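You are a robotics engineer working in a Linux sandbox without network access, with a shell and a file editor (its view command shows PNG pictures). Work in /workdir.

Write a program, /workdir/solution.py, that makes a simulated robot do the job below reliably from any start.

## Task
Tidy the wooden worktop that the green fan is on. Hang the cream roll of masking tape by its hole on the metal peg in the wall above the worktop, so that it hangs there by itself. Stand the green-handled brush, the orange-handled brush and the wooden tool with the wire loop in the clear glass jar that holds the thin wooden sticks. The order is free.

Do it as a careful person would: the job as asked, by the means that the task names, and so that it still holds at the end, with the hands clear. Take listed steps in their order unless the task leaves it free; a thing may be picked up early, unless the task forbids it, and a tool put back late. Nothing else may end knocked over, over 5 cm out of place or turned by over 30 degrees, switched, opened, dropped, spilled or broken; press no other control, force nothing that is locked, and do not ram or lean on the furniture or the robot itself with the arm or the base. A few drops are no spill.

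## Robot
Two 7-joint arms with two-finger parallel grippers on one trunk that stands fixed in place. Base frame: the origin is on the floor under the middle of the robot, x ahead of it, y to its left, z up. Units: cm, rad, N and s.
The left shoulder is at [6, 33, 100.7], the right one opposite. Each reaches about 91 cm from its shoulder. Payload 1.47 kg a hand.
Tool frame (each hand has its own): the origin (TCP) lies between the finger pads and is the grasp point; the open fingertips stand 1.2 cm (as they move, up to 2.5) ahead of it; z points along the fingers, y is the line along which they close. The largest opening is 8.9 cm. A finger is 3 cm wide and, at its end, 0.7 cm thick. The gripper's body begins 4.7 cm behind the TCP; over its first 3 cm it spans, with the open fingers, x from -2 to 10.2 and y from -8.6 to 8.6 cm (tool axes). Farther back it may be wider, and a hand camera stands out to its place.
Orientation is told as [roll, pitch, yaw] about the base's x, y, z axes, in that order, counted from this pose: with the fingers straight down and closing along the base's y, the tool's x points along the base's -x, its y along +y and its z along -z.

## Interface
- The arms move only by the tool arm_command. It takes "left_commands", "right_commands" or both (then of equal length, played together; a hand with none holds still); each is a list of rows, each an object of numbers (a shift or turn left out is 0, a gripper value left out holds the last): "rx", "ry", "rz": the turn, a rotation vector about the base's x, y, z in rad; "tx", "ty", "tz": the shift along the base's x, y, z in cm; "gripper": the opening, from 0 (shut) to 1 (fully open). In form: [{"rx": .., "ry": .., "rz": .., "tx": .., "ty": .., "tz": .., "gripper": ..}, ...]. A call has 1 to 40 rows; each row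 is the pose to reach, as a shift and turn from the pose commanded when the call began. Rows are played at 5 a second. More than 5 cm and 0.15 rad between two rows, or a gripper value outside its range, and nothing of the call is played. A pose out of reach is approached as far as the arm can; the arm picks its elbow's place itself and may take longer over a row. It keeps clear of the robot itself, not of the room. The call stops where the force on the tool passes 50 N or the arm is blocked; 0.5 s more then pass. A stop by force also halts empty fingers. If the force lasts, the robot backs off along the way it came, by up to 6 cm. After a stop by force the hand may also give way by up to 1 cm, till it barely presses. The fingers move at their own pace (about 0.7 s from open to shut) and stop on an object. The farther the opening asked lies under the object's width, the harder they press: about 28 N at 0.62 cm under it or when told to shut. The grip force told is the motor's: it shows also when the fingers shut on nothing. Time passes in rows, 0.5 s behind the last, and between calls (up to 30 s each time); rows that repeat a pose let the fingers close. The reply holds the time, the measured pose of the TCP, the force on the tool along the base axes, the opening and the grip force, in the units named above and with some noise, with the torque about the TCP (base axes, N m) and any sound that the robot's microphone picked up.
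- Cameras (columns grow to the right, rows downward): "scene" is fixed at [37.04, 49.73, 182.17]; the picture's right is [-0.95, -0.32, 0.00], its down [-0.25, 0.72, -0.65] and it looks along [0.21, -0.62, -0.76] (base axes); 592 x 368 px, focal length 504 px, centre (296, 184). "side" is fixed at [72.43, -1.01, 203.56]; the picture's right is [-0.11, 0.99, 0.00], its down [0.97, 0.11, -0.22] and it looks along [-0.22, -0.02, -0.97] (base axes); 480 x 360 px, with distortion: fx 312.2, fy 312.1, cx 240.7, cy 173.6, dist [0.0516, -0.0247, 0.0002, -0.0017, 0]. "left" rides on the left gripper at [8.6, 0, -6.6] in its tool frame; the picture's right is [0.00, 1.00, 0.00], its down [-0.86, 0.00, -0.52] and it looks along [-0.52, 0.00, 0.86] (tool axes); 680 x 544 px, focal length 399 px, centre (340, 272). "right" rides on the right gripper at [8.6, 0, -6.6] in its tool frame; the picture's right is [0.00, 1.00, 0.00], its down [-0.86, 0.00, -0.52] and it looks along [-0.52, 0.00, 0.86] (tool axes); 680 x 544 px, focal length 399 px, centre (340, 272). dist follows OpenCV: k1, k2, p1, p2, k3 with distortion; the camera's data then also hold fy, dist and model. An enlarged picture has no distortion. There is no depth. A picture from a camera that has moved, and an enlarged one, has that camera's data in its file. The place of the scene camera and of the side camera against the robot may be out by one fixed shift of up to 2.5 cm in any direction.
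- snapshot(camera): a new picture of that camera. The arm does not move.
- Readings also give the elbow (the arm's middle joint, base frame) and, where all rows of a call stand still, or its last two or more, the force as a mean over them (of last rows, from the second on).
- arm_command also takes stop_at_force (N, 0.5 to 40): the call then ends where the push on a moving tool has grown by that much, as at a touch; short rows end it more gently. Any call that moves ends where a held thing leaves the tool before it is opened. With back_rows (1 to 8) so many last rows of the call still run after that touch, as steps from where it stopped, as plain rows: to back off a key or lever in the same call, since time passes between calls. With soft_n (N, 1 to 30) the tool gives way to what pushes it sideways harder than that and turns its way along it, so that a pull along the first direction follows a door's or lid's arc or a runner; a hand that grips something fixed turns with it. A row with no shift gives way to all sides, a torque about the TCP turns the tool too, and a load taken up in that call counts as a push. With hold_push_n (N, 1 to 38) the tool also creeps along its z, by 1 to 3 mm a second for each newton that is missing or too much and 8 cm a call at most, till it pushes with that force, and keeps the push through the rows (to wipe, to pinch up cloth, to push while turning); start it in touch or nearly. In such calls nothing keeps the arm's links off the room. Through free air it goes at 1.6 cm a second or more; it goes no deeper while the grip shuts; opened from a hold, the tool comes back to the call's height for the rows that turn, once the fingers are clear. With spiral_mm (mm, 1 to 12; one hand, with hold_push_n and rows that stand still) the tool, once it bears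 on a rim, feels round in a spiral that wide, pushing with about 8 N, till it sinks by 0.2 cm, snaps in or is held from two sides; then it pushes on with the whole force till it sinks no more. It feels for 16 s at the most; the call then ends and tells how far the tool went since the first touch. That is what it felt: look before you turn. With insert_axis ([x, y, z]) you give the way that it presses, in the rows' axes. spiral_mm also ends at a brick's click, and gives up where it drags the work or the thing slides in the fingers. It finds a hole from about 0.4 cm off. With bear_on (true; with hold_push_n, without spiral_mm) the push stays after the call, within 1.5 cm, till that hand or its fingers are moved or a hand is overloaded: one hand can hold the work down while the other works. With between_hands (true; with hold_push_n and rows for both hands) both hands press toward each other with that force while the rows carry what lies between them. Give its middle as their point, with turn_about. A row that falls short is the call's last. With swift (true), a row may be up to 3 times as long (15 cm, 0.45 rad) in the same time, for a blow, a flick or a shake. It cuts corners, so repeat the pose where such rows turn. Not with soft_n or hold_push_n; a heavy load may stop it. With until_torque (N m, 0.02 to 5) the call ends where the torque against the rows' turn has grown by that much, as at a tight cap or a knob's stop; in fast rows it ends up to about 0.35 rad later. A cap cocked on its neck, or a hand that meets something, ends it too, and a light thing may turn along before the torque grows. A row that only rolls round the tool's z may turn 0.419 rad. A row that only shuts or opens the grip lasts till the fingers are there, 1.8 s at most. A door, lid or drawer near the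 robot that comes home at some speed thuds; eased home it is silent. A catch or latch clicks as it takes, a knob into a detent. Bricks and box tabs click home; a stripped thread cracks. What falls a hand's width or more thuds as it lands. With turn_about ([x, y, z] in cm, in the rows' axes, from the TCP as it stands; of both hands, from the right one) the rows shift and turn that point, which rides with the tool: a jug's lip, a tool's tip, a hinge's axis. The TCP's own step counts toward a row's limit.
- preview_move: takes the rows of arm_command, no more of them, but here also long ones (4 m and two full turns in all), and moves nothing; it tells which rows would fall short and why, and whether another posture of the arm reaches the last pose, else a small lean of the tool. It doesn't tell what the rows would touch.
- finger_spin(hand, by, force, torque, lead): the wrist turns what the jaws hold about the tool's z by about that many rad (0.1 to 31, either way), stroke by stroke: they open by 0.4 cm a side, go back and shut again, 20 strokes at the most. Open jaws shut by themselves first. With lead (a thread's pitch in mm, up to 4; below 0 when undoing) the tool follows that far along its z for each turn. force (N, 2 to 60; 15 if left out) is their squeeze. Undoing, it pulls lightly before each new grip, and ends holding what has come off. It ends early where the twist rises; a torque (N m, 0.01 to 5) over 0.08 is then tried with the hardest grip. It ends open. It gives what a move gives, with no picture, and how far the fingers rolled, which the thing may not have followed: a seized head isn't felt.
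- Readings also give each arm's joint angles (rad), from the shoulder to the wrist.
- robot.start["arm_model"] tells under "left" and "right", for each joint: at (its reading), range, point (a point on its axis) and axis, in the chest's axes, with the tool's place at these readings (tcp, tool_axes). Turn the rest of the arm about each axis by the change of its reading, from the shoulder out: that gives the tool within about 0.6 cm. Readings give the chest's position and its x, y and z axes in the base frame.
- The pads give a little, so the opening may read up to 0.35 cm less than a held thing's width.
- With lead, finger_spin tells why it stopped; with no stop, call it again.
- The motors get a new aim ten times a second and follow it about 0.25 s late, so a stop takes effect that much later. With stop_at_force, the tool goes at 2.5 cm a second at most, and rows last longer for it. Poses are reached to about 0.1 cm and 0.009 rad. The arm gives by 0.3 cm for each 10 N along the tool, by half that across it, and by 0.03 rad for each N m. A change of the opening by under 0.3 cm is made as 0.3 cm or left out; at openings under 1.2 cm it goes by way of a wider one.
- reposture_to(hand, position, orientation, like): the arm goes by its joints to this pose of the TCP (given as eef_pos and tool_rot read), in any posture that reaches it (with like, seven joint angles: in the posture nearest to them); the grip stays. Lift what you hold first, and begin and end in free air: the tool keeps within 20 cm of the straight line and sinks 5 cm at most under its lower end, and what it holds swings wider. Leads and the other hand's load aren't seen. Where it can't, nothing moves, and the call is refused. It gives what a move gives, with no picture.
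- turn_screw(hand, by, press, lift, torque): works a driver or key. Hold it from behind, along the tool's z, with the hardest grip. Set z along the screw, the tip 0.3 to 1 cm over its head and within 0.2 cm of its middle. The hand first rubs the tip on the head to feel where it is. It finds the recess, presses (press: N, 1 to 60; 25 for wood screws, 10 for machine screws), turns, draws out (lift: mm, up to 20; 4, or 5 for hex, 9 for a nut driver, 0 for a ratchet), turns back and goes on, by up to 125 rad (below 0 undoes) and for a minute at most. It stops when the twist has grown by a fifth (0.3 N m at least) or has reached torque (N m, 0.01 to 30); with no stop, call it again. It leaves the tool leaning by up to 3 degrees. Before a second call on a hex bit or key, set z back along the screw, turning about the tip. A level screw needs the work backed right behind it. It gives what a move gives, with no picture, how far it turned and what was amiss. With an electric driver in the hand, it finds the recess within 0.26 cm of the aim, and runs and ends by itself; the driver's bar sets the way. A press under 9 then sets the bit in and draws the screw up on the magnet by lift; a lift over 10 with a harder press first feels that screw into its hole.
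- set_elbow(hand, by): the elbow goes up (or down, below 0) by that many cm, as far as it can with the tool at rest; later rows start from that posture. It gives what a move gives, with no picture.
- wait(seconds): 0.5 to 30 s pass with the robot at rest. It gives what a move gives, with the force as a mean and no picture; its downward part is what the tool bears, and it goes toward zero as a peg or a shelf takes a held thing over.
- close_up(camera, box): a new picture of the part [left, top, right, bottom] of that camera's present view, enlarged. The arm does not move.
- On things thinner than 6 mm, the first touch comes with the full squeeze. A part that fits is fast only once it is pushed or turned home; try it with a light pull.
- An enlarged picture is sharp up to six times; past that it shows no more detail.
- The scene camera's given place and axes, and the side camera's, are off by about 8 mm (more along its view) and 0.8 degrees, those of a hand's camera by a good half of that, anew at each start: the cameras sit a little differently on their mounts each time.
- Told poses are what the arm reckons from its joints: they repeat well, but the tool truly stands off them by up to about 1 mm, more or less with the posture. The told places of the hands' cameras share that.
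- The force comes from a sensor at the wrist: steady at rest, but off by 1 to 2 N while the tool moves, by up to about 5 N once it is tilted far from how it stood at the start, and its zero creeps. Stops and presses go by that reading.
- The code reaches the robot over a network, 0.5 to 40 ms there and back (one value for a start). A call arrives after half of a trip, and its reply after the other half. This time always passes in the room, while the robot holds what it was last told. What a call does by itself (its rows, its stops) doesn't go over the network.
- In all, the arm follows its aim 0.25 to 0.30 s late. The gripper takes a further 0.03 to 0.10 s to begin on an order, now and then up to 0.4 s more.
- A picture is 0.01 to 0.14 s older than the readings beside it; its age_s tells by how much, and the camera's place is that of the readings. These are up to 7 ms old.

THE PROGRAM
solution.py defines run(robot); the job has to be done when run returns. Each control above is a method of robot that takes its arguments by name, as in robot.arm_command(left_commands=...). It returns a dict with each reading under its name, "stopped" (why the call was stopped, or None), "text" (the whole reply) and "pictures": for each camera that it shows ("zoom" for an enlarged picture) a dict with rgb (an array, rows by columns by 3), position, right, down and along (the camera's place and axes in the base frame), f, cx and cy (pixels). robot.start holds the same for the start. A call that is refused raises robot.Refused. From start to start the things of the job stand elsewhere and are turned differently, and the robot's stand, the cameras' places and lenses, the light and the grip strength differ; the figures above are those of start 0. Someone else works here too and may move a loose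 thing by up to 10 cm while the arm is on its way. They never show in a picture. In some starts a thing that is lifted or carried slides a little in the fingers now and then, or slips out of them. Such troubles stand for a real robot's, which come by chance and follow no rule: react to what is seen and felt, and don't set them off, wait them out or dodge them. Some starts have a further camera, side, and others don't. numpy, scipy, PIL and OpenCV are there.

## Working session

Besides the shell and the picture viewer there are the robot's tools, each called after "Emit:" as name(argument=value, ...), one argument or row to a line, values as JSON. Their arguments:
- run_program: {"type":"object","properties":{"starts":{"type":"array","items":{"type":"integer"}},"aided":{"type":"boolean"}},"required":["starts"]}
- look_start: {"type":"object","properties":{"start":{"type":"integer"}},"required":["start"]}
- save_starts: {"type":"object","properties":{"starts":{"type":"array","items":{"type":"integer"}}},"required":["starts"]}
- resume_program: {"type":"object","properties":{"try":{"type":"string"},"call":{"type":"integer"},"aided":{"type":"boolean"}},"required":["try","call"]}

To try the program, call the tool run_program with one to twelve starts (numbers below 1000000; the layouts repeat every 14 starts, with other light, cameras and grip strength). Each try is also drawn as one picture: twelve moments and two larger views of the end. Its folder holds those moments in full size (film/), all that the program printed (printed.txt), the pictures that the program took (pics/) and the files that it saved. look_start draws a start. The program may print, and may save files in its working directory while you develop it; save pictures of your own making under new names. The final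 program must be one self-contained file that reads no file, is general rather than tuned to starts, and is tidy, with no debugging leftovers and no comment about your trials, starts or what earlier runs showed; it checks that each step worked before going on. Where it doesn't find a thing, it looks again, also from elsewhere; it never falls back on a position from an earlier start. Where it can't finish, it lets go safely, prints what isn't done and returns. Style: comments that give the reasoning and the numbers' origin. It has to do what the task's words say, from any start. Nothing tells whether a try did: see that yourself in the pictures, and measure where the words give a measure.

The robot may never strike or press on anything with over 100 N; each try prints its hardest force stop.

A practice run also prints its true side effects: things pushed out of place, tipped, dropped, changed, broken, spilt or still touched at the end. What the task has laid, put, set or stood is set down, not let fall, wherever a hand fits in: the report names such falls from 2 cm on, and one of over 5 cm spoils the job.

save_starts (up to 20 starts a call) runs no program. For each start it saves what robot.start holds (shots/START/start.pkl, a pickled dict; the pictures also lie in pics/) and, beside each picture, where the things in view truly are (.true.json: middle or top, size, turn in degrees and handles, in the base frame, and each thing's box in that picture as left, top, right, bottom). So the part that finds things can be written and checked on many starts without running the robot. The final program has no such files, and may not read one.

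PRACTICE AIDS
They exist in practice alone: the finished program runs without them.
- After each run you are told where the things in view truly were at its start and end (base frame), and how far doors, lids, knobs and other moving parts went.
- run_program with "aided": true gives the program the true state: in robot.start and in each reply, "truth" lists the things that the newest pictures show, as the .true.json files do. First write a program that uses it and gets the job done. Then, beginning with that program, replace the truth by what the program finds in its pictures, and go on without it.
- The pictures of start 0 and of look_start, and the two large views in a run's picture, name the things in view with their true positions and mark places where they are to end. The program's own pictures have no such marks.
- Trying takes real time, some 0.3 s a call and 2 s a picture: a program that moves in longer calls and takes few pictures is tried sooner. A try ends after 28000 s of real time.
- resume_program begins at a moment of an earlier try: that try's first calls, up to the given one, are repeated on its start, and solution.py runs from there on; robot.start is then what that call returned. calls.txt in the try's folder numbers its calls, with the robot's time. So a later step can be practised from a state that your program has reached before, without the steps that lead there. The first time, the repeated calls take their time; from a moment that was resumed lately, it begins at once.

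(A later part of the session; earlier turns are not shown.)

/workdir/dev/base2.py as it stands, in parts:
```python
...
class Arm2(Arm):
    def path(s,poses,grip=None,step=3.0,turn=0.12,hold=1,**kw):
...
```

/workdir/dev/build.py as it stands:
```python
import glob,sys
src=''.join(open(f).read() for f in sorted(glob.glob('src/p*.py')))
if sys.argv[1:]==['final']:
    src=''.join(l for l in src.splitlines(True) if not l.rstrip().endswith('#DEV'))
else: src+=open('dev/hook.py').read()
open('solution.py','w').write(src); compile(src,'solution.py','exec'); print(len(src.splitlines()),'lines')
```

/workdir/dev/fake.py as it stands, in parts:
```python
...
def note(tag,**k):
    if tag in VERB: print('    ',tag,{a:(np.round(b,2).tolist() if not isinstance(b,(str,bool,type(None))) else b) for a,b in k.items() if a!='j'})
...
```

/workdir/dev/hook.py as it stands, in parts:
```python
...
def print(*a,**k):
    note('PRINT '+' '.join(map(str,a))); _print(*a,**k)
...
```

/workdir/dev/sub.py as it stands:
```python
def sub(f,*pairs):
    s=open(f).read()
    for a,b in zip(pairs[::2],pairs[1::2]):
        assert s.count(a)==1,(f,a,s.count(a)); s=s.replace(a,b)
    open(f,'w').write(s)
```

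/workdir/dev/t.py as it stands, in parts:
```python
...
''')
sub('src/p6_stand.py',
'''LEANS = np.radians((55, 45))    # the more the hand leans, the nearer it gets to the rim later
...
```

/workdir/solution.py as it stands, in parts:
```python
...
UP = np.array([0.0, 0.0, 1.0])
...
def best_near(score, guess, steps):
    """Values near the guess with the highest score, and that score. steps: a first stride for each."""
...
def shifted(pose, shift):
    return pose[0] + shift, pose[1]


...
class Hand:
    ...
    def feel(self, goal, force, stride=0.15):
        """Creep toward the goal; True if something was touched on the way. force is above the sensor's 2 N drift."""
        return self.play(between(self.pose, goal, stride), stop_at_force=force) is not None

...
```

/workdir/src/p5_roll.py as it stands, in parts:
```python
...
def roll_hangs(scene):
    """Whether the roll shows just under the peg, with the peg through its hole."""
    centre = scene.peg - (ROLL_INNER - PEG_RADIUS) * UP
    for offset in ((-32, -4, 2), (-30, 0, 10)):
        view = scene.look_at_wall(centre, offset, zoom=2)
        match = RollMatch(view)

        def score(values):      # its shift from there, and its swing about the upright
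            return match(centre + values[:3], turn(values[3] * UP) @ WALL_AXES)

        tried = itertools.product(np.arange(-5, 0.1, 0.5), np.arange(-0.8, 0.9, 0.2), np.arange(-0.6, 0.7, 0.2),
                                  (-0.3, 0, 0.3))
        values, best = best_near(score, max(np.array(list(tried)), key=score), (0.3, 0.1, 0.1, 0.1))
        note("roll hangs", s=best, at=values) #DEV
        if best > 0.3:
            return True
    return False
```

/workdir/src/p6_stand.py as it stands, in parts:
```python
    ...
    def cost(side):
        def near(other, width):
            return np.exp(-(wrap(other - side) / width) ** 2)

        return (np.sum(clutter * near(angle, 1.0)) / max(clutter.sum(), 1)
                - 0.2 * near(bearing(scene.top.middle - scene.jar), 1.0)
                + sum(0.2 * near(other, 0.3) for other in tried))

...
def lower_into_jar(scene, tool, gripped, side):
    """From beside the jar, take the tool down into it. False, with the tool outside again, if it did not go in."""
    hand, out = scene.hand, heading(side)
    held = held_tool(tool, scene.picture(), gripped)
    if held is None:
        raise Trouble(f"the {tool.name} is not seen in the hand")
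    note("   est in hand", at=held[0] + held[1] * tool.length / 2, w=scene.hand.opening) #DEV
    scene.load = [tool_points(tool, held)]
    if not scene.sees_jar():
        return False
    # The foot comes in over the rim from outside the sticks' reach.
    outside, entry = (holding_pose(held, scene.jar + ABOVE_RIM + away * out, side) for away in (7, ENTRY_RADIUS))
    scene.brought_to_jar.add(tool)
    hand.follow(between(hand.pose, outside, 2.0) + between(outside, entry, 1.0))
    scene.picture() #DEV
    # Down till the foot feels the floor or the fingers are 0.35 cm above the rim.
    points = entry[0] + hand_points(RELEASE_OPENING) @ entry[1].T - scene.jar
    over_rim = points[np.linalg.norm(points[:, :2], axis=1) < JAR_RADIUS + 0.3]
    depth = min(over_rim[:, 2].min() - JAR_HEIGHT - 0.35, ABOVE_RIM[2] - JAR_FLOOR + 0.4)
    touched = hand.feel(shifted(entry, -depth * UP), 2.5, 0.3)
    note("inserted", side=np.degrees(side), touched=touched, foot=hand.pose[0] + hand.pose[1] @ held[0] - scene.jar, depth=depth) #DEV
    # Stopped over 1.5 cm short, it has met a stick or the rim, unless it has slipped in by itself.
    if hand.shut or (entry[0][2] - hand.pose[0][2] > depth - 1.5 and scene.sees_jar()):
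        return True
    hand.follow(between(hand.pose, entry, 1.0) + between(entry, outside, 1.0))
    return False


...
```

```bash
cd /workdir && sed -n 800,1200p solution.py
```

```text
    def go(self, goal, stride=2.0):
        self.follow(between(self.pose, goal, stride))

    def feel(self, goal, force, stride=0.15):
        """Creep toward the goal; True if something was touched on the way. force is above the sensor's 2 N drift."""
        return self.play(between(self.pose, goal, stride), stop_at_force=force) is not None

    def can_follow(self, poses):
        sparse = poses[::-1][::max(3, len(poses) // 30)][::-1]
        return not any("fall short" in key for key in self.robot.preview_move(right_commands=self.rows(sparse)))

    def straighten(self, solids, load):
        """The arm picks its own posture, and over a few turns the elbow sinks sideways or the wrist flips.
        Undo that by the joints if the hand has room for the swerve; else just raise the elbow."""
        joints, upright = np.array(self.reading["right_joint angles"]), self.arm.upright(self.pose)
        if np.abs(upright - joints).max() < 0.4:
            return
        swerve = [self.arm.pose(between_joints) for between_joints in np.linspace(joints, upright, 12)]
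        with contextlib.suppress(self.robot.Refused):
            if all(clearance(pose, self.opening, solids, load) > 2.0 for pose in swerve):
                self.reading = self.robot.reposture_to(
                    hand="right", position=self.reading["right_eef_pos"], orientation=self.reading["right_tool_rot"],
                    like=upright.tolist())
            else:
                self.reading = self.robot.set_elbow(hand="right", by=20)
            if self.reading["stopped"]:
                raise Trouble(self.reading["stopped"])

    def grip(self, opening):
        self.reading = self.robot.arm_command(right_commands=[{"gripper": opening / FULL_OPENING}] * 4)

    def picture(self, zoom=None, around=None):
        """The hand camera's view, or the part round a pixel (else the middle) enlarged."""
        if zoom:
            size = np.array(self.robot.start["pictures"]["right"]["rgb"].shape[1::-1])
            half = size / zoom / 2
            middle = size / 2 if around is None else np.clip(around, half, size - half)
            box = np.concatenate([middle - half, middle + half]).round().astype(int).tolist()
            picture = self.robot.close_up(camera="right", box=box)["pictures"]["zoom"]
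        else:
            picture = self.robot.snapshot(camera="right")["pictures"]["right"]
        return View(picture, self.pose, self.opening, self.mount)


# ---------------------------------------------------------------------------
# What the robot knows of the room, and how it looks round.
# ---------------------------------------------------------------------------

LEVEL = np.eye(3)
HOVER = 2.5     # the hand takes a last look from this far above a grasp
# Camera place and aim from the worktop's middle, and the camera's side of the hand in degrees. Between
# them these views see round the fan, the drawers and the jar, and keep the fingers 30 cm up.
SURVEY = [((-22, 21, 46), (0, 7, 0), 135), ((-10, 1, 50), (-8, -1, 0), 90), ((-2, 27, 42), (6, 19, 0), 0),
          ((6, -9, 48), (2, -9, 0), 0), ((-16, -23, 44), (-8, -9, 0), 17)]


class Scene:
    def __init__(self, hand):
        self.hand, self.top = hand, None
        self.jar = self.roll = self.peg = None      # the middles of their feet; the peg's on the wall
        self.lying = {}                             # tool: (foot, direction)
        self.load = []                              # points of what the hand holds, in the tool frame
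        self.taken_at = None                        # the pose and the opening with which it was picked up
        self.brought_to_jar = set()                 # tools that have been carried over its rim
        self.let_into_jar = set()                   # those of them that left the fingers with their foot inside
        self.surveys = 0

    def solids(self, *but):
        """All obstacles except the named ones."""
        if self.top is None:
            return []
        top = self.top
        wall, side = top.high[0], top.low[1]
        found = dict(top.solids)
        shapes = {"worktop": [block((-99, -199, 0), (199, 199, top.z))],
                  "wall": [block((wall, -199, 0), (199, 199, 299))],
                  "plug": [block((wall - 4.5, -199, 0), (199, 199, top.z + 20))],
                  # The next bench is cluttered and has not been looked at: keep 25 cm above it.
                  "bench": [block((top.low[0], -199, 0), (199, side - 3, top.z + 25))]}
        if self.jar is not None:
            shapes["jar"] = [cylinder(self.jar, JAR_HEIGHT * UP, JAR_RADIUS)]
            # All that a 16 cm stick can sweep above the rim, from upright to leaning right across the jar.
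            shapes["sticks"] = [np.vstack([cylinder(self.jar + height * UP, 0.01 * UP, radius)
                                           for height, radius in ((JAR_HEIGHT, JAR_RADIUS), (14.3, 4.9), (16.6, 3))])]
        if self.roll is not None:
            shapes["roll"] = [cylinder(self.roll, ROLL_WIDTH * UP, ROLL_OUTER)]
        if self.peg is not None:    # with room for the roll that is to hang there
            shapes["peg"] = [block(self.peg + (-PEG_LENGTH, -5, -9), self.peg + (0, 5, 2))]
        for tool, (foot, direction) in self.lying.items():
            shapes[tool.name] = [cylinder(foot, tool.length * direction, 0.6)]
        found.update({name: [Solid(corners) for corners in parts] for name, parts in shapes.items()})
        return [solid for name, solids in found.items() if name not in but for solid in solids]

    def reach(self, goal):
        """Go to the goal clear of all obstacles. False, without a move, if there is no way that the arm can follow."""
        hand, solids = self.hand, self.solids()
        # Crossing 18 cm above the worktop, the forearm passes over the jar however the elbow swings meanwhile.
        way = route(hand.pose, goal, hand.opening, solids, self.load, self.top.z + 18 if self.top else 0)
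        if way is None or not hand.can_follow(way[0] + way[1]):
            return False
        hand.follow(way[0])
        hand.straighten(solids, self.load)
        hand.follow(way[1])
        return True

    def travel(self, goal):
        if not self.reach(goal):
            raise Trouble("no clear way for the arm")

    def picture(self, zoom=None, around=None):
        view = self.hand.picture(zoom, around)
        return self.top.adopt(view) if self.top else view

    def look(self, eye, target, side, zoom=None):
        """Picture of the target from eye, the camera on that side of the hand, or as near to that as the arm can."""
        inward, solids = unit((SHOULDER - eye) * (1, 1, 0)), self.solids()
        poses = (camera_pose(eye + back * inward + rise * UP, target, turn(spin * unit(target - eye)) @ side)
                 for back in range(0, 30, 2) for rise in (0, 5) for spin in (0, 0.4, -0.4))
        roomy = (pose for pose in poses
                 if reachable(pose, 2.0) and clearance(pose, self.hand.opening, solids, self.load) > 2.0)
        if not any(self.reach(pose) for pose in itertools.islice(roomy, 8)):
            raise Trouble("no clear way to a viewpoint")
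        return self.picture(zoom)

    def survey_views(self, middle):
        """The survey's views. Each round stands a little elsewhere, against glare and blind spots."""
        offset = 4.0 * heading(2.4 * self.surveys) * (self.surveys > 0)
        self.surveys += 1
        return [self.look(middle + eye + offset, middle + aim + offset, heading(np.radians(side)))
                for eye, aim, side in SURVEY]

    def find_worktop(self):
        """Find the worktop under the hand, measure the camera's mount on it, and map what stands there."""
        views = []
        for step in ((0, 0, 0), (4, 10, 0), (10, -4, 0), (14, 8, 0), (6, 16, 4)):
            self.hand.go(*drawn_in([shifted(self.hand.first_pose, np.array(step))], STRETCH - 2))
            views.append(self.picture())
            if len(views) > 1 and (middle := rough_top(*views[-2:])) is not None:
                break
        else:
            raise Trouble("the worktop was not found")
        # From where the hand starts, the things along the wall hide the rear third: 9 cm on is the middle.
        middle = middle + (9, 0, 0)
        for _ in range(3):
            views += self.survey_views(middle)
            found = calibrate(views, middle)
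            if found is None:
                continue
            mount, z, marks = found
            top = Worktop(views, z, marks)
            # Views that are over 8 cm off its middle miss a part of it, and with that obstacles for the arm.
            if np.linalg.norm(top.middle - middle) < 8 and "fan" in top.solids:
                self.hand.mount, self.top = mount, top
                return views
            middle = top.middle
        raise Trouble("the views did not show the whole worktop with the fan on it")

    def survey(self):
        """Find the fixtures, the jar and whatever lies on the worktop anew. What is not seen is forgotten."""
        if self.top is None:
            views = self.find_worktop()
        else:
            views = self.survey_views(self.top.middle)
            self.top.find_fixtures(views)
        top = self.top
        roll, score = find_round(views, ROLL_CIRCLES, top.middle, LEVEL, 32, top.holds)
        self.roll = roll if score > ROLL_SEEN else None
        finds = {tool: find_lying_tool(tool, views, top, top.middle, 34) for tool in TOOLS}
        last_seen, self.lying = self.lying, {tool: place for tool, (place, score) in finds.items()
                                             if score > TOOL_SEEN and tool not in self.let_into_jar}
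        self.find_jar(views)
        # From this far, glare can dim a tool. So faint or unexpected finds, and places that seem
        # to have emptied, get a look from close above.
        for tool, (place, score) in finds.items():
            hint = place if score > TOOL_GLIMPSED else last_seen.get(tool)
            if hint and tool not in self.lying:
                with contextlib.suppress(Trouble):
                    self.look_at_tool(tool, hint)

    def may_be_jar(self, places, ruled_out=()):
        """Where the jar can stand. The roll's rings match its circles, but the two are 8 cm apart at least."""
        spots = [*ruled_out] if self.roll is None else [*ruled_out, self.roll]
        return np.all([self.top.holds(places), *(np.linalg.norm(places - s, axis=-1) > 7 for s in spots)], axis=0)

    def find_jar(self, views):
        """From afar the glass is faint, so the likeliest places are checked from above."""
        ruled_out = []
        for _ in range(3):
            allowed = functools.partial(self.may_be_jar, ruled_out=ruled_out)
            self.jar, _ = find_round(views, JAR_CIRCLES, self.top.middle, LEVEL, 32, allowed)
            ruled_out.append(self.jar)
            with contextlib.suppress(Trouble):
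                self.look_into_jar()
                return
        raise Trouble("the jar was not found")

    def look_at_tool(self, tool, expected):
        """Find the tool from close above, and return how far it is from the expected place. Two views a sidestep
        apart agree only on what lies on the wood, not on the sticks. They aim short, to see past the fingers."""
        points = tool_points(tool, expected)
        centre = points.mean(0)
        out = heading(bearing(centre - SHOULDER))
        aside = np.cross(UP, out) * np.copysign(1, np.cross(UP, out) @ (self.top.middle - centre))
        # To overrule the fingers' word that it went into the jar, it has to be in plain view.
        enough = TOOL_PLAIN if tool in self.let_into_jar else TOOL_SEEN
        for sidesteps in ((4, -4), (10, 18)):       # from the second pair, any glare lies elsewhere
            views = [self.look(centre + 33 * UP + step * aside, centre - 6 * out, out) for step in sidesteps]
            place, score = find_lying_tool(tool, views, self.top, centre, 19)
            if score > enough:
                self.lying[tool] = place
                return np.linalg.norm(tool_points(tool, place) - points, axis=1).max()
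        raise Trouble(f"the {tool.name} is no longer near where it was seen")

    def look_at_wall(self, target, offset, zoom=None):
        """With the camera under the hand it looks ahead while the fingers still point well down. That keeps
        the wrist bent: straightened, it tends to flip over, which costs reach."""
        return self.look(target + offset, target, -UP, zoom)

    def find_peg(self):
        """Find the peg's round plate on the wall, then its depth from two enlarged views."""
        top = self.top
        wall = np.array([top.high[0], top.middle[1], top.z + 40])
        views = []
        for aside, higher in ((15, 0), (-15, 0), (10, 15), (10, -12)):
            views.append(self.look_at_wall(wall + (0, aside, higher), (-42, 17 - aside, 2 - higher)))
            peg, score = find_round(views, PLATE_CIRCLES, wall, WALL_AXES, 38)
            if len(views) > 1 and score > PLATE_SEEN:
                break
        else:
            raise Trouble("the peg was not found")
        views = [self.look_at_wall(peg, offset, zoom=4) for offset in ((-30, -3, -7), (-30, -3, 11))]
        fits = [find_round([view], PLATE_CIRCLES, peg, WALL_AXES, 2) for view in views]
        inset = np.array([PLATE_THICKNESS / 2, 0, 0])       # from the plate's middle to the wall
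        lines = [(view.eye, unit(foot - inset - view.eye)) for view, (foot, _) in zip(views, fits)]
        middle, miss = meet(*lines[0], *lines[1])
        if min(score for _, score in fits) < PLATE_SEEN or miss > 0.5:
            raise Trouble("the close views of the peg's plate did not agree")
        self.peg = middle + inset

    def sees_jar(self):
        """Whether the jar's foot shows, from where the hand is, at the place where it was last seen."""
        jar, score = find_round([self.picture()], JAR_FOOT_CIRCLES, self.jar, LEVEL, 1.5)
        return score > JAR_SEEN - 0.05 and np.linalg.norm(jar - self.jar) < 0.9

    def rest(self):
        """Go to free air over the worktop, where there is room to undo even a flip of the wrist."""
        position = self.top.middle + (-10, 0, 40)
        self.travel((position, hand_axes(bearing(position - SHOULDER), 0.4)))

    def look_into_jar(self):
        """Find the jar exactly, from straight above. The camera is aimed 8 cm beside it, so that the fingers
        and what they hold do not hide it. Returns an enlarged view into the jar."""
        for _ in range(3):
            below = self.jar
            view = self.look(below + 36 * UP, below + (8, 0, 0), heading(np.pi / 2))
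            jar, score = find_round([view], JAR_CIRCLES, below, LEVEL, 14, self.may_be_jar)
            if score < JAR_SEEN:
                break
            self.jar = jar
            if np.linalg.norm(jar - below) < 0.7:
                return self.picture(3, view.project(jar))
        raise Trouble("the jar did not show from above")

    def shut_on(self, least, most, load):
        """Grip a thing of this width and lift it a little. False, with the fingers open again, if it is not there."""
        hand = self.hand
        self.taken_at = hand.pose, hand.opening
        hand.grip(0)
        if not least < hand.opening < most:
            hand.grip(self.taken_at[1])
            return False
        self.load = load
        hand.go(shifted(hand.pose, HOVER * UP), 1.0)
        return True

    def let_go(self, opening):
        self.hand.grip(opening)
        self.load = []

    def set_down(self, pose, opening):
        """From just above this pose, lower the load till it bears on the worktop, and let go."""
        if not self.hand.feel(shifted(pose, -0.8 * UP), 3.0):
            raise Trouble("the worktop was not felt under the load")
        self.let_go(opening)
        self.hand.go(shifted(self.hand.pose, HOVER * UP), 1.0)

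    def put_back(self):
        """Set the load down as it was picked up: at the same place, or else at the nearest free one."""
        (pose, opening), solids = self.taken_at, self.solids("worktop")
        for shift in sorted(grid((0, 0), 20, 4, 0).reshape(-1, 3), key=np.linalg.norm):
            place = shifted(pose, shift)
            free = (self.top.holds(place[0] + self.load[0] @ place[1].T, 0.5).all()
                    and clearance(place, opening, solids, self.load) > 0.1)
            # A load that has slid or pivoted in the fingers needs more room under the hand.
            if free and any(self.reach(shifted(place, rise * UP)) for rise in (HOVER, 7, 13)):
                return self.set_down(place, opening)
        raise Trouble("there is no place to put the load back")


# ---------------------------------------------------------------------------
# Hanging the roll: it is taken by its wall, one finger inside, so it stays round and its hole stays free.
# ---------------------------------------------------------------------------

ROLL_OPENING = 3.2      # 1.2 cm to spare on either side of the roll's wall
ROLL_MIDWALL = (ROLL_OUTER + ROLL_INNER) / 2
THREAD_BELOW = 1.0      # the roll's middle passes this far under the peg: 1.7 cm clear of its upturned tip


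def roll_grasps(scene):
    """Fingers-down poses astride the roll's wall, roomiest first. The roll is to the hand's left, so that
    at the peg the hand is on the shoulder's side of it; the fingertips stay 0.25 cm above the wood."""
    solids, grasps = scene.solids("worktop", "roll"), []
    for yaw in np.radians(np.arange(-150, 151, 15)):
        for pitch in np.radians((0, 15, -15)):
            tool = hand_axes(yaw, pitch)
            tip = scene.roll + ROLL_MIDWALL * tool[:, 1] + (0.25 + PAD_HALF_WIDTH * abs(np.sin(pitch))) * UP
            pose = tip - fingertip(ROLL_OPENING) * tool[:, 2], tool
            poses = [shifted(pose, rise * UP) for rise in (0, 2, 4)]
            if all(map(reachable, poses)):
                room = min(clearance(p, ROLL_OPENING, solids) for p in poses)
                if room > 0.3:
                    grasps.append((min(room, 2.5) - 0.2 * abs(yaw) - 5 * abs(pitch), pose))
    return [pose for _, pose in sorted(grasps, key=lambda grasp: -grasp[0])]


def roll_in_place(scene):
    """Look at the roll from where the hand is. False if it has moved, with its new place noted."""
    roll, score = find_round([scene.picture()], ROLL_CIRCLES, scene.roll, LEVEL, 13, scene.top.holds)
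    if score < ROLL_SEEN:
        raise Trouble("the roll is no longer where it was seen")
    moved, scene.roll = np.linalg.norm(roll - scene.roll), roll
    return moved < 0.7


def take_roll(scene):
    """Grip the roll and lift it a little."""
    hand = scene.hand
    hand.grip(ROLL_OPENING)
    for _ in range(5):
        grasp = next((grasp for grasp in roll_grasps(scene)[:8] if scene.reach(shifted(grasp, 4 * UP))), None)
        if grasp is None:
            raise Trouble("the hand cannot get at the roll")
        if not roll_in_place(scene):
            continue
        if hand.feel(grasp, 3.0, 0.3):
            hand.go(shifted(hand.pose, 0.2 * UP))
        position, tool = hand.pose
        # A touch in the last 0.8 cm was the wood; a higher one was the top of the roll.
        if position[2] < grasp[0][2] + 1.0:
            # The flat pads bridge the curved 0.65 cm wall, so they stop at about 0.85.
            if scene.shut_on(0.4, 1.4, roll_points(((scene.roll - position) @ tool, tool.T))):
                scene.roll = None
                return
        hand.go(shifted(hand.pose, 4 * UP))
    raise Trouble("the fingers did not get hold of the roll's wall")


def roll_in_hand(scene):
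    """The held roll's foot and axes in the tool frame, as the camera shows them. Between the pads it can
    slide along the fingers and tip about the line on which they close; the grip also squashes it a little."""
    match, (position, tool) = RollMatch(scene.picture()), scene.hand.pose

    def placed(x, z, tip, squash=1.0):       # x and z of its middle
        frame = np.diag([1, squash, 1]) @ turn((0, tip, 0)) @ np.diag([1.0, -1.0, -1.0])
        return np.array([x, -ROLL_MIDWALL * squash, z]) - frame[:, 2] * ROLL_WIDTH / 2, frame

    def score(values):
        foot, frame = placed(*values)
        return match(position + tool @ foot, tool @ frame)

    tried = itertools.product(np.arange(-0.8, 0.9, 0.2), np.arange(0.2, 3.6, 0.2), np.arange(-0.6, 0.61, 0.06),
                              (0.88, 0.92, 0.96, 1))
    values, best = max((best_near(score, start, (0.1, 0.1, 0.03, 0.02)) for start in sorted(tried, key=score)[-4:]),
                       key=lambda fit: fit[1])
    if best < 0.2:      # half hidden by the fingers it scores about 0.35, and 0.25 if it slides partly out of view
        raise Trouble("the roll is not seen in the hand")
    held = placed(*values[:3])
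    scene.load = roll_points(held)
    return held


def roll_points(held):
    return [held[0] + cylinder((0, 0, 0), ROLL_WIDTH * UP, ROLL_OUTER) @ held[1].T]


def threading_pose(peg, held):
    """Hand pose that has the peg through the held roll. The peg is near the end of the arm's reach, so the
    roll stays further off the wall, and the hand turns toward the shoulder, as far as that demands."""
    foot, frame = held
    for spare, yaw, gap in itertools.product((1.2, 0.5), np.radians((0, 5, 10)), (1.8, 2.3, 2.8)):
        tool = hand_axes(yaw, np.pi / 2 - np.arctan2(frame[0, 2], -frame[2, 2]))
        # Once the roll has slid further in, the fingertips come nearest to the wall.
        nearest = np.max((np.vstack([*roll_points(held), hand_points(0.8)]) - foot) @ tool.T, axis=0)[0]
        pose = peg - (gap + nearest, 0, THREAD_BELOW) - tool @ foot, tool
        if reachable(pose, spare):
            return pose
    raise Trouble("the peg is out of reach")


def hang_roll(scene):
    hand = scene.hand
```

```bash
cd /workdir && sed -n 1200,1600p solution.py
```

```text
    hand = scene.hand
    take_roll(scene)
    held = roll_in_hand(scene)
    back = np.array([-PEG_LENGTH - 1.5, 0, 0])
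    scene.travel(shifted(threading_pose(scene.peg, held), back))
    held = roll_in_hand(scene)
    pose = threading_pose(scene.peg, held)
    hand.go(shifted(pose, back))
    if hand.feel(pose, 3.0, 0.4):
        hand.go(shifted(pose, back))
        raise Trouble("the roll met something on its way over the peg")
    # Lowered by its inner radius, the roll has to meet the peg; 1.5 cm more allows for all errors.
    touched = hand.feel(shifted(pose, -(ROLL_INNER - PEG_RADIUS - THREAD_BELOW + 1.5) * UP), 2.5)
    if not touched:
        hand.go(pose)
        hand.go(shifted(pose, back))
        raise Trouble("the roll did not come to rest on the peg")
    scene.let_go(ROLL_OPENING)
    hand.go(shifted(hand.pose, -3 * hand.pose[1][:, 2]), 0.7)
    hand.go(shifted(hand.pose, back))
    scene.rest()


def roll_hangs(scene):
    """Whether the roll shows just under the peg, with the peg through its hole."""
    centre = scene.peg - (ROLL_INNER - PEG_RADIUS) * UP
    for offset in ((-32, -4, 2), (-30, 0, 10)):
        view = scene.look_at_wall(centre, offset, zoom=2)
        match = RollMatch(view)

        def score(values):      # its shift from there, and its swing about the upright
            return match(centre + values[:3], turn(values[3] * UP) @ WALL_AXES)

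        tried = itertools.product(np.arange(-5, 0.1, 0.5), np.arange(-0.8, 0.9, 0.2), np.arange(-0.6, 0.7, 0.2),
                                  (-0.3, 0, 0.3))
        values, best = best_near(score, max(np.array(list(tried)), key=score), (0.3, 0.1, 0.1, 0.1))
        if best > 0.3:
            return True
    return False


# ---------------------------------------------------------------------------
# Taking a tool. The hand leans over its head and pinches the ferrule with the pads' corners.
# A quarter turn then hangs it foot down, with the hand beside the jar and clear of the sticks.
# ---------------------------------------------------------------------------

LEAN = np.radians(55)       # the more the hand leans, the nearer it gets to the rim later
# held: the tool's foot and direction in the tool frame, once the fingers have shut
Grasp = collections.namedtuple("Grasp", "pose opening along held for_jar")
# The outline of a pad, seen along the closing line.
PAD_OUTLINE = np.vstack([np.linspace(a, b, 30) for a, b in itertools.pairwise([
    (-PAD_HALF_WIDTH, 0, -1), (-PAD_HALF_WIDTH, 0, fingertip(1)),
    (PAD_HALF_WIDTH, 0, fingertip(1)), (PAD_HALF_WIDTH, 0, -1)])])


def pinch(tool, place, z, along, yaw, pitch, roll=0.0, spare=0.8, for_jar=False):
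    """Grasp of a lying tool at this place along it, with the lowest corner of the pads on the wood."""
    foot, direction = place
    frame, radius, point = hand_axes(yaw, pitch, roll), tool.radius(along), foot + along * direction
    pad = PAD_OUTLINE @ frame.T
    span = pad[pad[:, 2] < pad[:, 2].min() + 1.5 * radius] @ heading(yaw)      # the part that meets the tool
    skew = abs(np.sin(yaw - bearing(direction)))
    # Room for the tool between the pads, also where it passes askew, and some to spare on each side.
    opening = (np.ptp(span) * skew + 2 * radius) / np.sqrt(1 - skew ** 2) + 2 * spare
    position = point - heading(yaw) * (span.max() + span.min()) / 2
    position[2] = z - pad[:, 2].min() + (opening / 2 + 0.7) * abs(np.sin(roll))
    # Shutting, the pads centre the tool and turn it square to them.
    squared = unit(direction @ frame * (1, 0, 1))
    held = (point - position) @ frame * (1, 0, 1) - along * squared, squared
    return Grasp((position, frame), opening, along, held, for_jar)


def room_for(grasp, solids):
    """Least clearance of the hand on its way down to the grasp."""
    poses = [shifted(grasp.pose, rise * UP) for rise in (0, HOVER / 2, HOVER)]
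    room = np.inf if all(map(reachable, poses)) else -np.inf
    for pose in poses:
        room = min(room, clearance(pose, grasp.opening, solids)) if room > 0 else room
    return room


def jar_pinch(tool, place, z):
    return pinch(tool, place, z, tool.pinch, bearing(-place[1]), LEAN, for_jar=True)


def tool_grasps(scene, tool):
    """Grasps, best first: the one that serves for the jar, then any by which to lay the tool somewhere better."""
    place, z, solids = scene.lying[tool], scene.top.z, scene.solids("worktop", tool.name)
    grasp = jar_pinch(tool, place, z)
    # The pads need the wood under them to feel its level.
    if room_for(grasp, solids) > 1.2 and scene.top.holds(place[0] + tool.pinch * place[1], 1.0):
        yield grasp
    alongs = [along for along in np.arange(1.5, tool.handle + 1, 1.0)
              if tool.radius(along) > 0.24 and scene.top.holds(place[0] + along * place[1], 1.0)]
    pitches = (0, 15, -15, 30, -30, 45, 60)
    # Square grasps first; only a tool wedged between obstacles needs the hand askew or tipped sideways.
    for skews, rolls, spare, least in (((0,), (0,), 0.8, 1.2), ((0, 15, -15, 30, -30, 40, -40), (0, 5, -5), 0.45, 0.2)):
        rated = []
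        for along, side, pitch, skew, roll in itertools.product(alongs, (0, 180), pitches, skews, rolls):
            if roll and tool.radius(along) < 0.35:      # tipped pads would miss a thin handle
                continue
            yaw = bearing(place[1]) + np.radians(side + skew)
            grasp = pinch(tool, place, z, along, yaw, np.radians(pitch), np.radians(roll), spare)
            room = room_for(grasp, solids)
            if room > least:
                # A tool taken askew swings round as the pads shut, and needs room for that and for the lift.
                swung = grasp.pose[0] + tool_points(tool, grasp.held) @ grasp.pose[1].T
                lifted = swung + np.outer((0, 1, 2), UP)[:, None]
                cramped = max(1.0 - min(solid.clearance(lifted).min() for solid in solids), 0)
                awkward = abs(along - tool.length / 2) / 20 + abs(pitch) / 200 + abs(skew) / 150 + abs(roll) / 25
                rated.append((min(room, 2.0) - cramped - awkward, grasp))
        yield from (grasp for _, grasp in sorted(rated, key=lambda pair: -pair[0])[:8])


def tool_in_place(scene, tool, grasp):
    """Whether the tool still shows at its place, from just above the grasp. Only a plain view tells it lengthwise."""
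    foot, direction = scene.lying[tool]
    seen, score = fit_lying_tool(ToolMatch(tool, [scene.picture()]), foot, direction)
    shift = seen[0] - foot + grasp.along * (seen[1] - direction)
    return (score > TOOL_GLIMPSED and abs(np.cross(direction, shift)[2]) < 0.3
            and (score < TOOL_SEEN or abs(shift @ direction) < 0.8))


def take_tool(scene, tool):
    """Grip the tool and lift it a little. Returns the grasp."""
    hand, doubted = scene.hand, False
    for _ in range(5):
        # If the look from above finds it unmoved after a doubt, the fingers only hid it.
        certain = scene.look_at_tool(tool, scene.lying[tool]) < 0.4 and doubted
        for grasp in tool_grasps(scene, tool):
            hand.grip(grasp.opening)
            if scene.reach(shifted(grasp.pose, HOVER * UP)):
                break
        else:
            raise Trouble(f"the hand cannot get at the {tool.name}")
        doubted = not (certain or tool_in_place(scene, tool, grasp))
        if doubted:
            continue
        if not hand.feel(shifted(grasp.pose, 0.5 * UP), 3.0, 0.3):
            hand.feel(shifted(grasp.pose, -0.8 * UP), 3.0, 0.08)      # slowly, so that the pads barely press the wood
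        # Higher than the wood, the fingers have come down on the tool or on something else.
        if hand.pose[0][2] - grasp.pose[0][2] < 0.35:
            hand.go(shifted(hand.pose, 0.05 * UP))
            width = 2 * tool.radius(grasp.along)
            if scene.shut_on(max(width - 0.4, 0.2), width + 0.35, [tool_points(tool, grasp.held)]):
                del scene.lying[tool]
                scene.brought_to_jar.discard(tool)
                scene.let_into_jar.discard(tool)
                return grasp
        hand.go(shifted(grasp.pose, HOVER * UP), 1.0)
    raise Trouble(f"the fingers did not get hold of the {tool.name}")


def lay_tool(scene, tool, grasp):
    """Lay the held tool down in the open, turned so that the hand can lean over its head."""
    top, solids, (position, frame) = scene.top, scene.solids("worktop"), scene.taken_at[0]
    spots = grid(top.middle, 24, 3.0, top.z + max(tool.radii)).reshape(-1, 3)
    # Nearest first to a spot 6 cm short of the middle, which is clear of the things along the wall.
    spots = spots[np.argsort(np.linalg.norm(spots - top.middle + (6, 0, 0), axis=1))]
    spots = spots[top.holds(spots, tool.length / 2 + 1)]
    for least, centre, swing in itertools.product((3.0, 1.5), spots, (45, 75, 15, 105, -15, -45)):
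        direction = -heading(bearing(centre - SHOULDER) + np.radians(swing))
        place = centre - direction * tool.length / 2, direction
        laid = turn((bearing(direction) - bearing(frame @ grasp.held[1])) * UP) @ frame
        pose = np.append((centre - laid @ tool_points(tool, grasp.held).mean(0))[:2], position[2]), laid
        next_grasp = jar_pinch(tool, place, top.z)      # it has to work even if the tool rolls a little
        if (min(solid.clearance(tool_points(tool, place)) for solid in solids) > least
                and reachable(next_grasp.pose, 4.0) and room_for(next_grasp, solids) > least
                and room_for(grasp._replace(pose=pose), solids) > least
                and scene.reach(shifted(pose, HOVER * UP))):
            break
    else:
        raise Trouble(f"no free place to lay the {tool.name}")
    scene.set_down(pose, grasp.opening)
    scene.lying[tool] = place


# ---------------------------------------------------------------------------
# Standing it in the jar.
# ---------------------------------------------------------------------------

ENTRY_RADIUS = 1.8      # the foot goes down this far from the jar's axis, on the hand's side of the sticks
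ABOVE_RIM = (JAR_HEIGHT + 2.0) * UP
RELEASE_OPENING = 1.8


def entry_sides(scene, tried):
    """Sides of the jar (as angles), best first: free of sticks, toward the open worktop, not tried in vain.
    From above, an empty jar shows only circles: any edge across them belongs to something that stands in it."""
    view, offsets = scene.look_into_jar(), grid((0, 0), JAR_RADIUS, 0.05, 0)
    sheet = cv2.GaussianBlur(view.sample(view.tone, scene.jar + JAR_HEIGHT * UP + offsets), (0, 0), 1.5)
    gx, gy = (cv2.Sobel(sheet, cv2.CV_32F, *order) / 2 for order in ((1, 0), (0, 1)))
    radius, angle = np.linalg.norm(offsets, axis=-1), np.arctan2(offsets[..., 1], offsets[..., 0])
    across = np.linalg.norm(gx * offsets[..., 1:2] - gy * offsets[..., :1], axis=-1) / np.maximum(radius, 0.5)
    # The floor shows within 2 cm of the middle, and feet there do no harm. What shows further out leans on the rim.
    clutter = np.clip(across / 0.1 - 0.5, 0, 1) * (radius > 2.1) * (radius < JAR_RADIUS - 0.1)

    def cost(side):
        def near(other, width):
            return np.exp(-(wrap(other - side) / width) ** 2)

        return (np.sum(clutter * near(angle, 1.0)) / max(clutter.sum(), 1)
                - 0.2 * near(bearing(scene.top.middle - scene.jar), 1.0)
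                + sum(0.2 * near(other, 0.3) for other in tried))

    sides = sorted(np.radians(np.arange(-180, 180, 10)), key=cost)
    return sides


def holding_pose(held, foot, side):
    """Hand pose, on that side, that has the held tool's foot at this place. Its head leans 4 degrees
    away from the hand, so that it tips toward the far rim when it is let go."""
    frame = hand_axes(side, np.arctan2(held[1][0], -held[1][2]) + np.radians(4))
    return foot - frame @ held[0], frame


def withdrawn(pose, side):
    """Where the open fingers are clear of the tool that they have let go."""
    return shifted(pose, -3 * pose[1][:, 2] + 2 * heading(side) + UP)


def wait_by_jar(scene, held, side):
    """Hold the tool upright on that side of the jar, where the camera has the jar's foot in view and
    bare wood behind the tool's foot. False if there is no such place, or no room to go in from there."""
    out, solids = heading(side), scene.solids("worktop")
    lowest = holding_pose(held, scene.jar + ENTRY_RADIUS * out + 2 * UP, side)
    if not all(reachable(pose) and clearance(pose, RELEASE_OPENING, scene.solids("jar", "sticks")) > 1.0
               for pose in (lowest, withdrawn(lowest, side))):
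        return False
    for away, aside in itertools.product((13, 18), (7, -7, 10, -10)):
        foot = scene.jar + ABOVE_RIM + away * out + aside * np.cross(UP, out)
        pose = holding_pose(held, foot, side)
        # Lines of sight past the last 3 cm of the tool and 3 cm more, from there on to the wood.
        eye, ends = pose[0] + pose[1] @ CAMERA_AT, foot + np.outer((-3, -1.5, 0, 1.5, 3), UP)
        behind = np.linspace(ends, eye + (ends - eye) * (scene.top.z - eye[2]) / (ends[:, 2:] - eye[2]), 12)
        if (min(solid.clearance(behind).min() for solid in solids) > 1.5 and scene.top.holds(behind[-1], 1).all()
                and reachable(pose, 2.0) and scene.reach(pose)):
            return True
    return False


def lower_into_jar(scene, tool, gripped, side):
    """From beside the jar, take the tool down into it. False, with the tool outside again, if it did not go in."""
    hand, out = scene.hand, heading(side)
    held = held_tool(tool, scene.picture(), gripped)
    if held is None:
        raise Trouble(f"the {tool.name} is not seen in the hand")
    scene.load = [tool_points(tool, held)]
    if not scene.sees_jar():
        return False
    # The foot comes in over the rim from outside the sticks' reach.
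    outside, entry = (holding_pose(held, scene.jar + ABOVE_RIM + away * out, side) for away in (7, ENTRY_RADIUS))
    scene.brought_to_jar.add(tool)
    hand.follow(between(hand.pose, outside, 2.0) + between(outside, entry, 1.0))
    # Down till the foot feels the floor or the fingers are 0.35 cm above the rim.
    points = entry[0] + hand_points(RELEASE_OPENING) @ entry[1].T - scene.jar
    over_rim = points[np.linalg.norm(points[:, :2], axis=1) < JAR_RADIUS + 0.3]
    depth = min(over_rim[:, 2].min() - JAR_HEIGHT - 0.35, ABOVE_RIM[2] - JAR_FLOOR + 0.4)
    touched = hand.feel(shifted(entry, -depth * UP), 2.5, 0.3)
    # Stopped over 1.5 cm short, it has met a stick or the rim, unless it has slipped in by itself.
    if hand.shut or (entry[0][2] - hand.pose[0][2] > depth - 1.5 and scene.sees_jar()):
        return True
    hand.follow(between(hand.pose, entry, 1.0) + between(entry, outside, 1.0))
    return False


def stand_tool(scene, tool, gripped, sides):
    hand, tried = scene.hand, []
    for _ in range(5):
        side = next((side for side in sides if wait_by_jar(scene, gripped, side)), None)
        if side is None:
            raise Trouble("the hand cannot get at the jar")
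        if lower_into_jar(scene, tool, gripped, side):
            scene.let_go(RELEASE_OPENING)
            scene.let_into_jar.add(tool)
            hand.go(withdrawn(hand.pose, side), 0.7)
            hand.go(shifted(hand.pose, 5 * UP + heading(side)))
            return
        tried.append(side)
        sides = entry_sides(scene, tried)
    raise Trouble(f"the {tool.name} did not go into the jar")


def carry_to_jar(scene, tool):
    # The jar is looked into first, so that the tool is carried only a short way, and low.
    sides = entry_sides(scene, [])
    for _ in range(4):
        grasp = take_tool(scene, tool)
        if grasp.for_jar:
            return stand_tool(scene, tool, grasp.held, sides)
        lay_tool(scene, tool, grasp)
    raise Trouble(f"the {tool.name} could not be turned to suit the hand")


def shows_in_jar(scene, tool):
    """Whether the tool is seen in the jar. Sticks may hide it from one side, so the hand looks from up to three."""
    for angle in bearing(scene.top.middle - scene.jar) + np.radians((25, -20, 95)):
        eye = scene.jar + 18 * heading(angle) + 30 * UP
        view = scene.look(eye, scene.jar + 5 * UP, heading(angle - np.pi / 2), zoom=2)
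        if standing_score(tool, view, scene.jar) > TOOL_STANDS:
            return True
    return False


# ---------------------------------------------------------------------------
# The job.
# ---------------------------------------------------------------------------

ROLL = collections.namedtuple("Thing", "name")("roll of tape")
THINGS = [ROLL, *TOOLS]
ROUNDS = 8


def park_left_arm(robot):
    """The right arm works alone, so the left one folds up over its own shoulder, fingers down. It goes by
    its joints: choosing for itself, it would swing its elbow out, where the side wall can be very near."""
    joints = np.array([0.0, -0.5, 0.0, 1.1, 0.0, 2.5, robot.start["left_joint angles"][6]])
    position, tool = Arm(robot.start, "left").pose(joints)
    orientation = Rotation.from_matrix(tool @ FINGERS_DOWN).as_euler("xyz")
    # If that is refused it stays where it is; the right arm's moves are previewed against it anyway.
    with contextlib.suppress(robot.Refused):
        robot.reposture_to(hand="left", position=position.tolist(), orientation=orientation.tolist(),
                           like=joints.tolist())


def tidy_roll(scene):
    """Hang the roll up if it lies on the worktop, and see that it hangs."""
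    if scene.peg is None:
        scene.find_peg()
    if scene.roll is not None:
        hang_roll(scene)
    if not roll_hangs(scene):
        raise Trouble("the roll is not seen on the peg")


def tidy_tool(scene, tool):
    """Stand the tool in the jar if it lies on the worktop, and see that it stands there."""
    if tool in scene.lying:
        carry_to_jar(scene, tool)
    # A bright gap between two sticks can pass for pale wood, so only a tool that was brought there is looked for.
    if tool not in scene.brought_to_jar:
        raise Trouble(f"the {tool.name} was not found")
    if shows_in_jar(scene, tool):
        return
    if tool not in scene.let_into_jar:
        raise Trouble(f"the {tool.name} is not seen in the jar")
    # Pale wood behind glass and brushes may not show at all. It went in, so it is there unless it lies outside.
    scene.survey()
    if tool in scene.lying:
        raise Trouble(f"the {tool.name} lies outside the jar")


def recover(scene):
    """Put back what the hand still holds, and withdraw."""
    if scene.load and not scene.hand.shut:
        scene.put_back()
    scene.load = []
    if scene.top:
        scene.rest()


def run(robot):
    """Go through the things in rounds. A setback passes on to the next thing, after a fresh survey.
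    Once all are in place, one more round looks whether they have stayed there and the worktop is clear."""
    scene, undone, surveyed = Scene(Hand(robot)), set(THINGS), False
    park_left_arm(robot)
    for _ in range(ROUNDS):
        last_look = not undone
        surveyed = surveyed and not last_look
        for thing in THINGS:
            try:
                if not surveyed:
                    recover(scene)
                    scene.survey()
                    surveyed = True
                if thing is ROLL:
                    tidy_roll(scene)
                else:
                    tidy_tool(scene, thing)
                undone.discard(thing)
            except (Trouble, robot.Refused) as trouble:
                print(f"Setback with the {thing.name}: {trouble}")
                undone.add(thing)
                surveyed = False
        if last_look and not undone:
            break
    for _ in range(3):
        try:
            recover(scene)
            break
        except (Trouble, robot.Refused) as trouble:
            print(f"Setback while withdrawing: {trouble}")
    for thing in THINGS:
        if thing in undone:
            print(f"Not done: the {thing.name} is not seen in its place.")
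```

```bash
cd /workdir && cp -r src dev/src_bak6 && python - <<'E'
import sys; sys.path.insert(0,'dev')
from sub import sub
sub('src/p6_stand.py',
'''    sides = sorted(np.radians(np.arange(-180, 180, 10)), key=cost)
    note("sides", best=[(int(round(np.degrees(s))), cost(s)) for s in sides[:4]]) #DEV
    return sides
''','''    return sorted(np.radians(np.arange(-180, 180, 10)), key=cost)
''',
'''    touched = hand.feel(shifted(entry, -depth * UP), 2.5, 0.3)
''','''    hand.feel(shifted(entry, -depth * UP), 2.5, 0.3)
''',
'side=np.degrees(side), touched=touched, foot','side=np.degrees(side), foot')
sub('src/p5_roll.py',
'''        values, best = best_near(score, max(np.array(list(tried)), key=score), (0.3, 0.1, 0.1, 0.1))
''','''        _, best = best_near(score, max(np.array(list(tried)), key=score), (0.3, 0.1, 0.1, 0.1))
''','note("roll hangs", s=best, at=values)','note("roll hangs", s=best)')
E
python dev/build.py final; python -m pyflakes solution.py 2>&1 | head; awk 'length>120' solution.py | wc -l; grep -nE "DEV|note\(|truth|pickle|open\(|start [0-9]|trial|debug" solution.py
python - <<'E'
# unused locals / names check
import ast
t=ast.parse(open('/workdir/solution.py').read())
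names=[n.id for n in ast.walk(t) if isinstance(n,ast.Name) and isinstance(n.ctx,ast.Load)]+[n.attr for n in ast.walk(t) if isinstance(n,ast.Attribute) and isinstance(n.ctx,ast.Load)]
for f in ast.walk(t):
    if isinstance(f,ast.FunctionDef):
        if f.name not in names and not f.name.startswith('__') and f.name!='run': print('unused func',f.name)
        st={n.id for n in ast.walk(f) if isinstance(n,ast.Name) and isinstance(n.ctx,ast.Store)}
        ld={n.id for n in ast.walk(f) if isinstance(n,ast.Name) and isinstance(n.ctx,ast.Load)}
        for v in st-ld-{'_'}: print('unused local',f.name,v)
        for a in f.args.args:
            if a.arg not in ld and a.arg!='self': print('unused arg',f.name,a.arg)
for n in t.body:
    if isinstance(n,ast.Assign):
        for x in ast.walk(n):
            if isinstance(x,ast.Name) and isinstance(x.ctx,ast.Store) and x.id not in names: print('unused const',x.id)
E
```

```text
1593 lines
python3.13: No module named pyflakes
0
```

```bash
cd /workdir && cp solution.py dev/final_v4.py && sed -n 1,15p dev/fake.py && (timeout 500 python dev/fake.py 0 5 2>&1 | tail -5); cmp solution.py dev/final_v4.py && echo same; python - <<'E'
# fresh start numbers, one for each layout
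used=set(range(0,20))|set(range(1000,1040))|set(range(500010,500022))
print([(s,s%14) for s in range(730002,730016)])
E
```

```text
# kinematic dry run of the planning, with perception stubbed by the true layout
import sys,glob,pickle,json,time,traceback
for f in sorted(glob.glob('src/p*.py')): exec(compile(open(f).read(),f,'exec'))
VERB=set(os.environ.get('V','').split(',')) if (os:=__import__('os')) else 0
def note(tag,**k):
    if tag in VERB: print('    ',tag,{a:(np.round(b,2).tolist() if not isinstance(b,(str,bool,type(None))) else b) for a,b in k.items() if a!='j'})
def truth(n):
    T={}
    for f in glob.glob(f'shots/{n}/pics/*.true.json'):
        j=json.load(open(f))
        for o in (j if isinstance(j,list) else j.get('things',j.get('truth'))): T.setdefault(o['name'],o)
    return T
class Robot:
    class Refused(Exception): pass
    def __init__(s,n):
  self.reading = self.robot.arm_command(right_commands=self.rows(poses[first:first + 24]), **options)
src/p3_hand.py:231: UserWarning: Gimbal lock detected. Setting third angle to zero since it is not possible to uniquely determine all angles.
  self.reading = self.robot.arm_command(right_commands=[{"gripper": opening / FULL_OPENING}] * 4)
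0 rows 1582 (316 s) compute 11 s
5 rows 1622 (324 s) compute 17 s
same
[(730002, 0), (730003, 1), (730004, 2), (730005, 3), (730006, 4), (730007, 5), (730008, 6), (730009, 7), (730010, 8), (730011, 9), (730012, 10), (730013, 11), (730014, 12), (730015, 13)]
```

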